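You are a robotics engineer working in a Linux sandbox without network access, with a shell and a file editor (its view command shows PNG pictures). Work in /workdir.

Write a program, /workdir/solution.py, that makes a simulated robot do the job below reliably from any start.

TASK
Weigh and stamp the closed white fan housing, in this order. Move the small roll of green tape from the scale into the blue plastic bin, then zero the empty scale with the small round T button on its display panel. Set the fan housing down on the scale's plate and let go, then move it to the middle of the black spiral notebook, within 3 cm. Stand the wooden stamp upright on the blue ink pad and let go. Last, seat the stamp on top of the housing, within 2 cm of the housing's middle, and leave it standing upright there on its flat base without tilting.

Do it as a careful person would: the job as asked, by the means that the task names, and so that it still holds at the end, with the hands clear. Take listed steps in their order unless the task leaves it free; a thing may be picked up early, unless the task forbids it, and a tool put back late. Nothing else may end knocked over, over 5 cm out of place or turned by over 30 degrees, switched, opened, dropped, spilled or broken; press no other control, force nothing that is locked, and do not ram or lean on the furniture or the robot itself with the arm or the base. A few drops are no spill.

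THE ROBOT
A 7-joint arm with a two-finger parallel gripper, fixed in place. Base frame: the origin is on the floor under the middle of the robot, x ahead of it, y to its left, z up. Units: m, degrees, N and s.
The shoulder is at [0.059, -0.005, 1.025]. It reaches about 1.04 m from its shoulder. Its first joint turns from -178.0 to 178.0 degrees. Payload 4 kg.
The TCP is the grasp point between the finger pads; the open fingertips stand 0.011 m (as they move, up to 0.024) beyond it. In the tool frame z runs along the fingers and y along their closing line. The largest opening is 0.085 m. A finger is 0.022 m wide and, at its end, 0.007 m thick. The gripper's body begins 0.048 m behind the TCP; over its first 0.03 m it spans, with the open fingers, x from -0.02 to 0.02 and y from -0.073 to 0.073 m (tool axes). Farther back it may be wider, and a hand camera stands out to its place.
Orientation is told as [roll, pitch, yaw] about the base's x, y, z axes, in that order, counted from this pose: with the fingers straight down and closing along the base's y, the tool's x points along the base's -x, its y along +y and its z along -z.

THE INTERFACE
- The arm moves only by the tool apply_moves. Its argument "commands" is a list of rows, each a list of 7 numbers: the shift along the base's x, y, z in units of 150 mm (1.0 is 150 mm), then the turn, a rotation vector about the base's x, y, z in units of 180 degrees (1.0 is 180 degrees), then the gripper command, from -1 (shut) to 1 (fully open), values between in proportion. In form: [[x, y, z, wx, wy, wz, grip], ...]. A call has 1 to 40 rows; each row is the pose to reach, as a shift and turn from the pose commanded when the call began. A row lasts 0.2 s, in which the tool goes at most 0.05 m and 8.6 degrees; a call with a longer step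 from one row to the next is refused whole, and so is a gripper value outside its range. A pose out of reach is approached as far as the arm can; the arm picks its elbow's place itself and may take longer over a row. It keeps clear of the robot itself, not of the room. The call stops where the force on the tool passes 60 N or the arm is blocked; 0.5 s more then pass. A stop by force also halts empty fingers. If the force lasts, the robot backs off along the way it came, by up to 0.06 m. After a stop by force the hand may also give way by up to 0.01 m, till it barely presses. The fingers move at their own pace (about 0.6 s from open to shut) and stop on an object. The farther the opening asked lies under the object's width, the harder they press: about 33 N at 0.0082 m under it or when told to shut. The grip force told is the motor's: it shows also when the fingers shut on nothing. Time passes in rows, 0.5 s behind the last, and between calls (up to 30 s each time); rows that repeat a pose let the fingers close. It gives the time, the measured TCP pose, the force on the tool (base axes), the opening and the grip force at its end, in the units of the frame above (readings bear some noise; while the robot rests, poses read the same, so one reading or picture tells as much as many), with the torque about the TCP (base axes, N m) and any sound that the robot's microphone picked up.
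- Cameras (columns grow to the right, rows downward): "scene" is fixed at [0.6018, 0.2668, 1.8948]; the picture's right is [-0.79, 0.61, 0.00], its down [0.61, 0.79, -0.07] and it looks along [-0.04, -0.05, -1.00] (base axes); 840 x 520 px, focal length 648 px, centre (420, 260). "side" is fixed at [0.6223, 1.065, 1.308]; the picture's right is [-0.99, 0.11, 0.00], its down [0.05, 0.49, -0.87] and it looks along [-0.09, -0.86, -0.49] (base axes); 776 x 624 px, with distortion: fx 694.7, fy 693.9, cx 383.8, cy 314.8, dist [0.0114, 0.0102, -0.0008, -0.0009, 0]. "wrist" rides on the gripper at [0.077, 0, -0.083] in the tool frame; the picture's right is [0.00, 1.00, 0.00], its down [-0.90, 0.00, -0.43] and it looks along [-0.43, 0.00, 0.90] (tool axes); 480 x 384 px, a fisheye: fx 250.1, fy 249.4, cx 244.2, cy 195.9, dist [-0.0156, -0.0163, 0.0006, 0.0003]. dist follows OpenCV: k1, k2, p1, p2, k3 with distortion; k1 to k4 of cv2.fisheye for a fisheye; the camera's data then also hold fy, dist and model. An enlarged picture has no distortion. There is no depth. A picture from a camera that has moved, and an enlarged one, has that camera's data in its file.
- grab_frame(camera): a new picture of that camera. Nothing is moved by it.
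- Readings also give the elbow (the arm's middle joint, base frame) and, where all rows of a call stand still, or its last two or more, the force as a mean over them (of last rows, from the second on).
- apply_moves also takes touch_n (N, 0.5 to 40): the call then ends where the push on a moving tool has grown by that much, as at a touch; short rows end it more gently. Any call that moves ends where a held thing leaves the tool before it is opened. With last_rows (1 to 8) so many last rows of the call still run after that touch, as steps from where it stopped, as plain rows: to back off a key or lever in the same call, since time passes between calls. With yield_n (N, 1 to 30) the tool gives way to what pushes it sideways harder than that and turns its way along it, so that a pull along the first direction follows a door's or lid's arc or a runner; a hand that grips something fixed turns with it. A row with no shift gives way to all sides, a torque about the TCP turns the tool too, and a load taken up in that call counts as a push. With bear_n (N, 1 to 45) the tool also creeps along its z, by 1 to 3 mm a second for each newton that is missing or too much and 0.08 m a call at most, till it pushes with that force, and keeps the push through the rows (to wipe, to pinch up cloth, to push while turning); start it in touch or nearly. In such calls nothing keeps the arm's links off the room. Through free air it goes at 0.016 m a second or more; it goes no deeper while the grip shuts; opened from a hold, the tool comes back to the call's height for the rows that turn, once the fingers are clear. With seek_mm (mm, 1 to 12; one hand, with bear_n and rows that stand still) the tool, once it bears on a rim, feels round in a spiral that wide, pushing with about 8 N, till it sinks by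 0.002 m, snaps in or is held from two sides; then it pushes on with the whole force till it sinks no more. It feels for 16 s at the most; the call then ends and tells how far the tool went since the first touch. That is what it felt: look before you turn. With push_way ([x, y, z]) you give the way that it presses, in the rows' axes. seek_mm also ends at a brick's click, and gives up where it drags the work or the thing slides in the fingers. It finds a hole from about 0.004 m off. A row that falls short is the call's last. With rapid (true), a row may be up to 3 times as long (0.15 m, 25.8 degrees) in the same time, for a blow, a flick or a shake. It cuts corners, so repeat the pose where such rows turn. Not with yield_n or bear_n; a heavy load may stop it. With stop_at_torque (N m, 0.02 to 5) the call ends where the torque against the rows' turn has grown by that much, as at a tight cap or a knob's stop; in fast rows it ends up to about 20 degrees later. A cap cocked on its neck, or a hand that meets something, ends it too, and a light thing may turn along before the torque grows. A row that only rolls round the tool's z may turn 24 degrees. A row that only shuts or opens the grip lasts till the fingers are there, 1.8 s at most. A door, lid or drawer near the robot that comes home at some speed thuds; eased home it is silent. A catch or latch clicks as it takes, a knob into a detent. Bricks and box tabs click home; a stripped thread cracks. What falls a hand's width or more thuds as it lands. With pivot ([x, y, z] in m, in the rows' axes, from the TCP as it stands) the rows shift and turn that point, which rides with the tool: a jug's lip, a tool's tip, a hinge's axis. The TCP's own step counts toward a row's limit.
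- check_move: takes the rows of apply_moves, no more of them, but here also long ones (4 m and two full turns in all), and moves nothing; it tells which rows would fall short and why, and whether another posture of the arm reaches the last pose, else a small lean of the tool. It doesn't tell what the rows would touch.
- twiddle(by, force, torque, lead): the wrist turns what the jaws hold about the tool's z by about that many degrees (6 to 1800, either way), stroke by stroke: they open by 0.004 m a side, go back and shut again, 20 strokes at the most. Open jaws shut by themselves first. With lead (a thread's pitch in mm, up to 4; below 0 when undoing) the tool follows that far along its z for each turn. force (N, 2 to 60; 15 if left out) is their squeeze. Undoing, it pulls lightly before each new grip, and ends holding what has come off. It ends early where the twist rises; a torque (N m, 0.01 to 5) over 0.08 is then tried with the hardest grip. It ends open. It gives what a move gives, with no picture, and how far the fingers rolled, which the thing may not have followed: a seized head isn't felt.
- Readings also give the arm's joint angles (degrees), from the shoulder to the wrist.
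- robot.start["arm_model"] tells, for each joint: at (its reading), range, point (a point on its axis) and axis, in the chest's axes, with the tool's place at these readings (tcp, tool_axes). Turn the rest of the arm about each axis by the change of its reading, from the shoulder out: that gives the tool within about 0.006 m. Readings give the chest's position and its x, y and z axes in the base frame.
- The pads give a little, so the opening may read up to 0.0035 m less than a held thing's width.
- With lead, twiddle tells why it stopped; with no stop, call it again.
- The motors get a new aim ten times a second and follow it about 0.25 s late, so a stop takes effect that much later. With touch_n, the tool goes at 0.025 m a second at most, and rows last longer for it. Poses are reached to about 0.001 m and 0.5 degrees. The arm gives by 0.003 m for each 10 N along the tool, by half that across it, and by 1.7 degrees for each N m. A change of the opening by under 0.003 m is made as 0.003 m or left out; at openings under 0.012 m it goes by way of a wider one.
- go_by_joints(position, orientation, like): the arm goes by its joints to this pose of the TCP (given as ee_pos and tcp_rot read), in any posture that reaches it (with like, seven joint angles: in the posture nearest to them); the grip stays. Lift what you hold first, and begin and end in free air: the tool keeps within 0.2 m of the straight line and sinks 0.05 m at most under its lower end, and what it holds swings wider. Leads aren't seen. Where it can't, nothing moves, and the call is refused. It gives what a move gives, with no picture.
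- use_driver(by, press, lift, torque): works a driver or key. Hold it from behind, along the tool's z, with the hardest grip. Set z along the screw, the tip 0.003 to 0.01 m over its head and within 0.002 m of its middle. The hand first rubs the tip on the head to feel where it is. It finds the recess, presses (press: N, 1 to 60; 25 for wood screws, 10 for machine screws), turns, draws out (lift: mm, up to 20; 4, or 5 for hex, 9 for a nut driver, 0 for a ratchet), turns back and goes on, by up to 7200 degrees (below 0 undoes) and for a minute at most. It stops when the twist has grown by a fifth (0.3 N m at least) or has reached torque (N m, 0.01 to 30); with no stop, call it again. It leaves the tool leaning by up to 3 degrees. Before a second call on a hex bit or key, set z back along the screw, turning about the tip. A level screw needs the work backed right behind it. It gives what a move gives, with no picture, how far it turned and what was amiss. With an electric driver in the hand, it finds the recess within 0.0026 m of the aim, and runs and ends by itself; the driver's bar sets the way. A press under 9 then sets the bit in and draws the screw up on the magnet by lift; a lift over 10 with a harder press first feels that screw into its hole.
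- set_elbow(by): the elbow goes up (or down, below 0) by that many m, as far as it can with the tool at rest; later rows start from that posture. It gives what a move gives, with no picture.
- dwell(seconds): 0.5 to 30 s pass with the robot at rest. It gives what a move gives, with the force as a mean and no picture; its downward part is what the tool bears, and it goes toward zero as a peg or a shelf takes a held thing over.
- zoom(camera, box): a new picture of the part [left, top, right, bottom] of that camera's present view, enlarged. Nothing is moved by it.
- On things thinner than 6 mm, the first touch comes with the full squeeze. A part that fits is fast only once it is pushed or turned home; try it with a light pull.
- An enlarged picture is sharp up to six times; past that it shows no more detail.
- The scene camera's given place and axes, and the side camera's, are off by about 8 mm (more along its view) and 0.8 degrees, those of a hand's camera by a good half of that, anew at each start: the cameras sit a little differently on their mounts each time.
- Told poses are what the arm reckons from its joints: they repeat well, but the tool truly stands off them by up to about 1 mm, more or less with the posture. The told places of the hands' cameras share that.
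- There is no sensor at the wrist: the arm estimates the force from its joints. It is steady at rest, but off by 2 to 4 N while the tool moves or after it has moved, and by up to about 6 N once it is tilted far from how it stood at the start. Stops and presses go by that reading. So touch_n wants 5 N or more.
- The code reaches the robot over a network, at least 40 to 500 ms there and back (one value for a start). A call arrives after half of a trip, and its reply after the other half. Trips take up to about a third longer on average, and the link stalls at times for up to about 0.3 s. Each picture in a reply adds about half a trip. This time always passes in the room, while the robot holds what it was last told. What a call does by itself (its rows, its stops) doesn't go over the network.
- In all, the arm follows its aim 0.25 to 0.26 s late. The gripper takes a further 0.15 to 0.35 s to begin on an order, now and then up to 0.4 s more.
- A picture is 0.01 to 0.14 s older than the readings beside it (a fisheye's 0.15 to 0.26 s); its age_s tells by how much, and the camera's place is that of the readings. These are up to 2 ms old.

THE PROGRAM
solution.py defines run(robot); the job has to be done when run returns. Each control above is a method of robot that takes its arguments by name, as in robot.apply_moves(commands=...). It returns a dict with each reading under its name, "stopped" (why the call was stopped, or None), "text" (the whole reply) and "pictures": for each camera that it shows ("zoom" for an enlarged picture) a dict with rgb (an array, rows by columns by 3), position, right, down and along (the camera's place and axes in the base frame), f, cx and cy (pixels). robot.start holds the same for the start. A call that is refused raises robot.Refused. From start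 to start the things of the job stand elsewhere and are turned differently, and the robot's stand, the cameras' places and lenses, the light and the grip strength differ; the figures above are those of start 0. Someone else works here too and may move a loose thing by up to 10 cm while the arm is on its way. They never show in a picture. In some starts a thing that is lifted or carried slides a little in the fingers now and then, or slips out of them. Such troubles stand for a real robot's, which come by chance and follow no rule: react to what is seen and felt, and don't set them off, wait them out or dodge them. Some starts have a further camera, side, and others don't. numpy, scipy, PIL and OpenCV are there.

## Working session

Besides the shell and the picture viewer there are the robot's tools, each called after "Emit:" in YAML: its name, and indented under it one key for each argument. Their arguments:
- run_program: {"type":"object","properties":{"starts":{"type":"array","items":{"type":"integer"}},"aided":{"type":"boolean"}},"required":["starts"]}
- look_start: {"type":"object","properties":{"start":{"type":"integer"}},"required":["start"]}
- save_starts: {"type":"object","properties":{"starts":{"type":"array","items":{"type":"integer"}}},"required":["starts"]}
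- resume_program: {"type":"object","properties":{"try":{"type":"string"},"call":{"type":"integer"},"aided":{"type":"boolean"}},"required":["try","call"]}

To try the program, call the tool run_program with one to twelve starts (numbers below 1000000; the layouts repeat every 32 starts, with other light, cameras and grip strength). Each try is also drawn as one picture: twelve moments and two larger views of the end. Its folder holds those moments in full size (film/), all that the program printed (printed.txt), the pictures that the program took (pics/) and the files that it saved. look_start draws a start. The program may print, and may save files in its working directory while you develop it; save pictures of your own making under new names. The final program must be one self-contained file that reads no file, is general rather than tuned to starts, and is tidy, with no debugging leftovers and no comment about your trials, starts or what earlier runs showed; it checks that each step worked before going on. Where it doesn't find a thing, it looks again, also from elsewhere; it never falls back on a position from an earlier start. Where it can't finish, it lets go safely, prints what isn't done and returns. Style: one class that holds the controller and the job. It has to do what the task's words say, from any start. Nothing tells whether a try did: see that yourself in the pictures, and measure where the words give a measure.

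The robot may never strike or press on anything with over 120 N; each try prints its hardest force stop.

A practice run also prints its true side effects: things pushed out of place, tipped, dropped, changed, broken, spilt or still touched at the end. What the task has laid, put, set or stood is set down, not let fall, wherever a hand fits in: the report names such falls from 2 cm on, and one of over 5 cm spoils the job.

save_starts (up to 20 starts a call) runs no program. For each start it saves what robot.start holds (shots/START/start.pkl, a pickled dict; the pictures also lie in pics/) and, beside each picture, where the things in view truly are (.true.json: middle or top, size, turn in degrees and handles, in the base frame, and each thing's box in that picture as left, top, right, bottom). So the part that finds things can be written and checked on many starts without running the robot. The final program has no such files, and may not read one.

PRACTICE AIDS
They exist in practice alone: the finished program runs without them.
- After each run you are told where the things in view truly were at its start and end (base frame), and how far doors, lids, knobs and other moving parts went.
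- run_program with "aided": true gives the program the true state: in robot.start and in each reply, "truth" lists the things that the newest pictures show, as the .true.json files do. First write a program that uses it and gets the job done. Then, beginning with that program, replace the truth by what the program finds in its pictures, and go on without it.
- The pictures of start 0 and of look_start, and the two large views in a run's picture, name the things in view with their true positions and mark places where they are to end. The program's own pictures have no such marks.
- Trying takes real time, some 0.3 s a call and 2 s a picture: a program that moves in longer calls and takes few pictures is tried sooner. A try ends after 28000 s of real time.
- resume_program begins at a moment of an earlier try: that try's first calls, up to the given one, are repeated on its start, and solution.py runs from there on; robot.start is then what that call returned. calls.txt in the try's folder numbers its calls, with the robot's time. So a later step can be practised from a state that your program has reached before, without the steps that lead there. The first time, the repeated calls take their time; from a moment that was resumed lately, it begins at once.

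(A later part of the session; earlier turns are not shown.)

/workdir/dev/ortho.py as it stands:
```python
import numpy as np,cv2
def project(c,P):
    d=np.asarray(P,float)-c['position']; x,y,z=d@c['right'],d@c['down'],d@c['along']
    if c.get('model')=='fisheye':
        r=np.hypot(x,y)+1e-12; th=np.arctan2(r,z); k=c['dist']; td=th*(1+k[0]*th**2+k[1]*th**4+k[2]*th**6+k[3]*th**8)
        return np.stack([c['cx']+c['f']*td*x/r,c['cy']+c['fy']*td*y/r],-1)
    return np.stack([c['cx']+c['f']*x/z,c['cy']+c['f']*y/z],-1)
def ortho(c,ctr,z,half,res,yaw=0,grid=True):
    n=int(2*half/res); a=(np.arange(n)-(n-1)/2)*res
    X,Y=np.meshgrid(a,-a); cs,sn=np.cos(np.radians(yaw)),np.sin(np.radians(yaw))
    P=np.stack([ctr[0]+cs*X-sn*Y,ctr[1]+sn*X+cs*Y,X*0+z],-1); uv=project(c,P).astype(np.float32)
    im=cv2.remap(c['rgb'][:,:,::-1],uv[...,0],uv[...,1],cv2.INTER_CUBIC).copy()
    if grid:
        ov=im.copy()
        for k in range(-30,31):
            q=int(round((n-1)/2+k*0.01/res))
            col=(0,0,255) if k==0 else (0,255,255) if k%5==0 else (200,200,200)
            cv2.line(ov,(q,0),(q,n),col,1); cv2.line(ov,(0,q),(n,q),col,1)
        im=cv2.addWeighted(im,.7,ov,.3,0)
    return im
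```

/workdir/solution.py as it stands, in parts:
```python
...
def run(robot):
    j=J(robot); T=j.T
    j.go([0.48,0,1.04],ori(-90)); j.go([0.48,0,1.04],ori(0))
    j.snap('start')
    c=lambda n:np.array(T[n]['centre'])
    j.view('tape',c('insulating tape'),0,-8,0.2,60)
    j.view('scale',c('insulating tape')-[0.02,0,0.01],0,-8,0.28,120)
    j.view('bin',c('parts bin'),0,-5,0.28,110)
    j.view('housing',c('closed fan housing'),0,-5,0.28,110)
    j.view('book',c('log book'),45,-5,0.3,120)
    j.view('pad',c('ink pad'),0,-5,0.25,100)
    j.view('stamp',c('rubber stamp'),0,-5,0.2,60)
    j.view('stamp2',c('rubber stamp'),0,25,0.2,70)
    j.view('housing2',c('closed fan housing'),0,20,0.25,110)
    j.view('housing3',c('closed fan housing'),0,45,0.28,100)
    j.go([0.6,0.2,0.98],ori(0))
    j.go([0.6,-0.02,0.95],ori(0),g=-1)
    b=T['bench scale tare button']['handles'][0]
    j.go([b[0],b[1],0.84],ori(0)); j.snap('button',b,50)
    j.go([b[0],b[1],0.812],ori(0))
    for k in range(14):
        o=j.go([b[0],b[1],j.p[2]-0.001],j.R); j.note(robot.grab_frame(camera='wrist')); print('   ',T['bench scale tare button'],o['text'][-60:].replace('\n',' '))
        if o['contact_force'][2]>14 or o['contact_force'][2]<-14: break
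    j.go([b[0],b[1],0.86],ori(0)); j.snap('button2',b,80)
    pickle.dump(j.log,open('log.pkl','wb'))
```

View /workdir/dev/m.png

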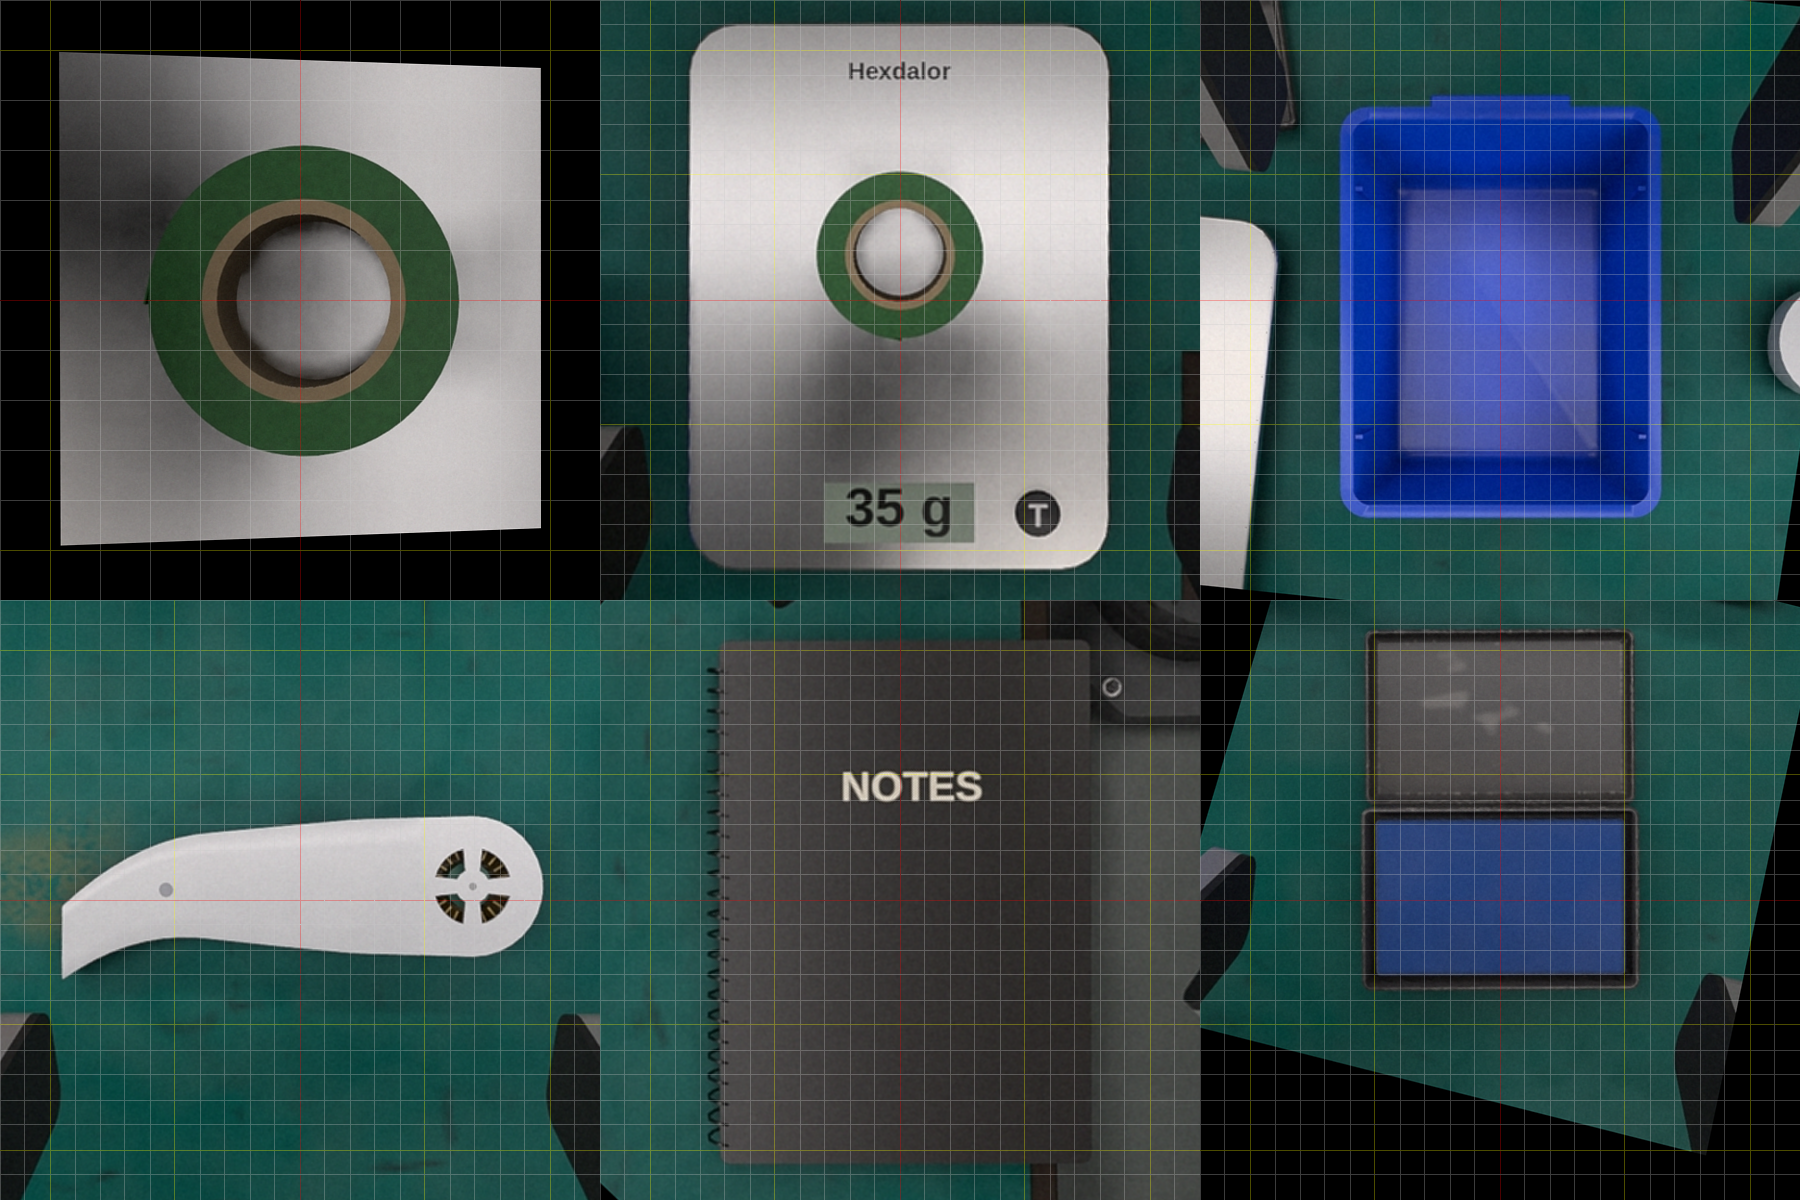

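View /workdir/dev/m2.png

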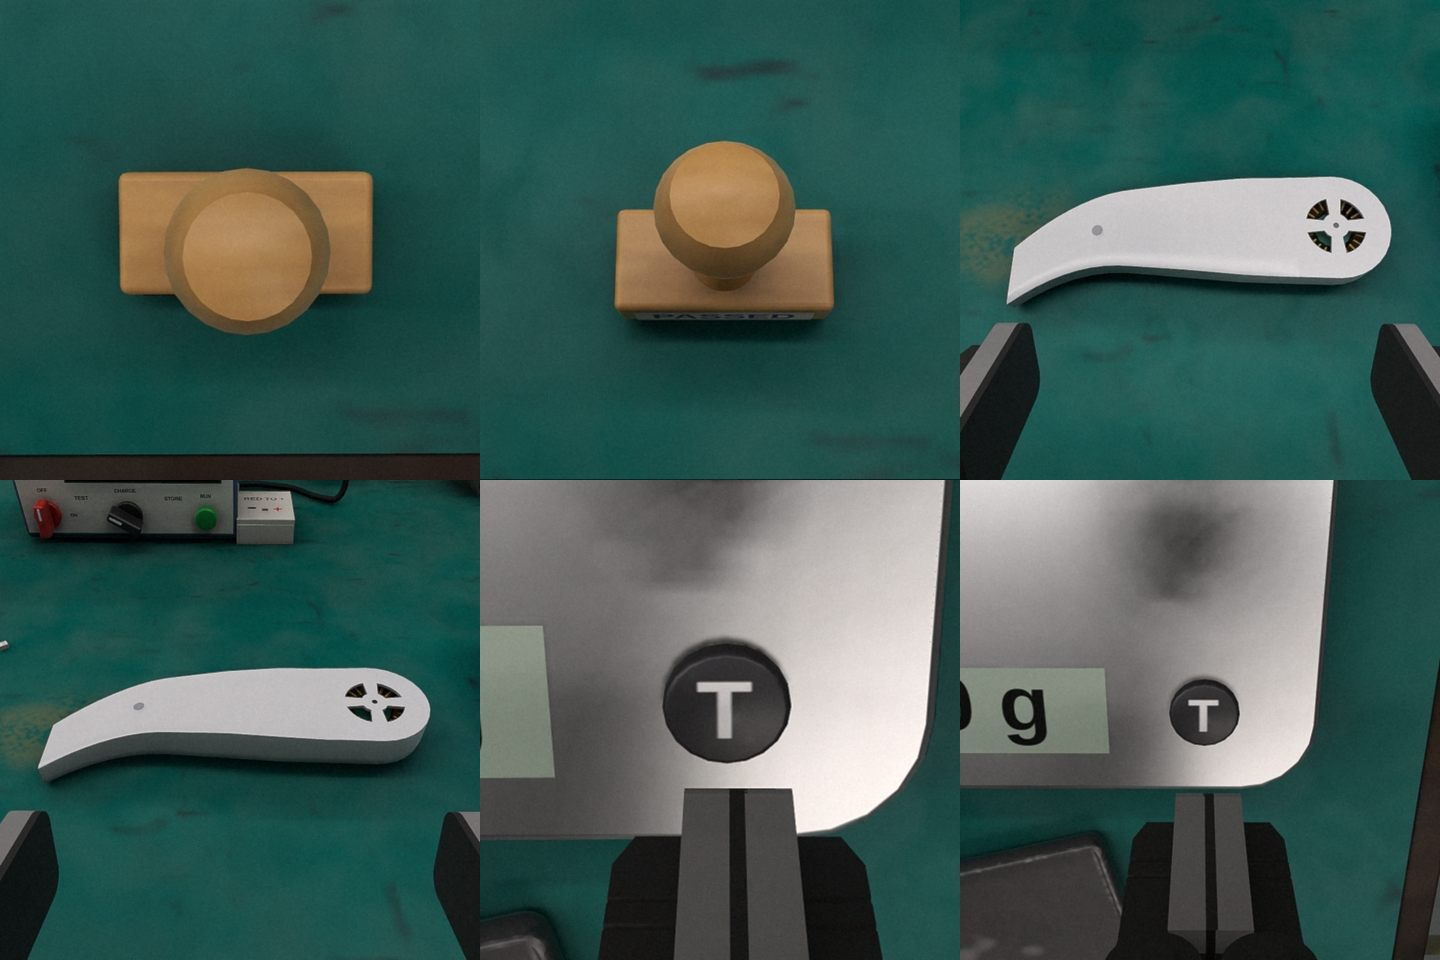

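```bash
cd /workdir/dev
python3 - <<'E'
import pickle,cv2,numpy as np
from ortho import *
L={e['tag']:e for e in pickle.load(open('../runs/005_start0/log.pkl','rb'))}
res=.0002
def edges(tag,z):
    im=ortho(L[tag]['zoom'],[.694,.421],z,.11,res,-90,False).astype(float)
    m=(im[...,2]>110)&(abs(im[...,2]-im[...,0])<30)
    n,lab,st,_=cv2.connectedComponentsWithStats(m.astype(np.uint8)); m=lab==lab[550,550]
    out={}
    for x in [-.095,-.09,-.08,-.07,-.06,-.05,-.04,-.03,-.02,-.01,0,.01,.02,.03,.04,.05,.06,.07]:
        r=np.nonzero(m[:,int(549.5+x/res)])[0]
        if len(r): out[x]=((549.5-r.min())*res,(549.5-r.max())*res)
    c=np.nonzero(m.any(0))[0]
    return out,((c.min()-549.5)*res,(c.max()-549.5)*res)
zs=np.arange(.770,.790,.001)
A={z:edges('housing',z) for z in zs};B={z:edges('housing3',z) for z in zs}
for x in A[zs[-1]][0]:
    zz=[z for z in zs if x in A[z][0] and x in B[z][0]]
    if not zz: continue
    d=np.array([A[z][0][x][0]-B[z][0][x][0] for z in zz]); z=np.interp(0,d,zz) if d[-1]>d[0] else np.interp(0,d[::-1],zz[::-1])
    k=min(zz,key=lambda q:abs(q-z)); print(x,round(z-.76,4),np.round(A[k][0][x],4),np.round(A[k][1],4))
# stamp from side zoom
import json
c=json.load(open('../runs/004_start0/pics/004_zoom.json')); c={k:np.array(v) if isinstance(v,list) else v for k,v in c.items()}
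c['rgb']=cv2.imread('../runs/004_start0/pics/004_zoom.png')[:,:,::-1]
a=cv2.resize(c['rgb'][180:520,280:560,::-1],None,fx=2,fy=2,interpolation=cv2.INTER_CUBIC)
print(c['f'],np.linalg.norm(c['position']-[.459,.186,.8]),(np.array([.459,.186,.8])-c['position']),(np.array([.459,.186,.8])-c['position'])@c['along'])
w=L['housing']['pic']['rgb'][:,:,::-1]; b=cv2.resize(np.clip(w[210:384]*2.0,0,255).astype(np.uint8),None,fx=2.8,fy=2.8,interpolation=cv2.INTER_CUBIC)
cv2.imwrite('m.png',np.hstack([a,np.pad(b,((0,a.shape[0]-b.shape[0]),(0,0),(0,0)))]))
E
```

```text
-0.09 0.0151 [ 0.0041 -0.0283] [-0.0989  0.1007]
-0.08 0.0164 [ 0.0113 -0.0231] [-0.0985  0.1005]
-0.07 0.0178 [ 0.0171 -0.0193] [-0.0979  0.0997]
-0.06 0.0193 [ 0.0215 -0.0169] [-0.0975  0.0993]
-0.05 0.0207 [ 0.0247 -0.0155] [-0.0967  0.0987]
-0.04 0.0218 [ 0.0265 -0.0155] [-0.0963  0.0983]
-0.03 0.0225 [ 0.0275 -0.0165] [-0.0963  0.0983]
-0.02 0.0232 [ 0.0285 -0.0175] [-0.0961  0.0979]
-0.01 0.0241 [ 0.0293 -0.0183] [-0.0957  0.0975]
0 0.0243 [ 0.0303 -0.0193] [-0.0957  0.0975]
0.01 0.0245 [ 0.0311 -0.0203] [-0.0957  0.0975]
0.02 0.0244 [ 0.0321 -0.0213] [-0.0957  0.0975]
0.03 0.0243 [ 0.0325 -0.0217] [-0.0957  0.0975]
0.04 0.0238 [ 0.0327 -0.0219] [-0.0957  0.0975]
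0.05 0.0237 [ 0.0331 -0.0221] [-0.0957  0.0975]
0.06 0.0237 [ 0.0333 -0.0225] [-0.0957  0.0975]
0.07 0.0238 [ 0.0335 -0.0229] [-0.0957  0.0975]
3114.3 1.0282858989600119 [-0.1633 -0.879  -0.508 ] 1.02593905
```

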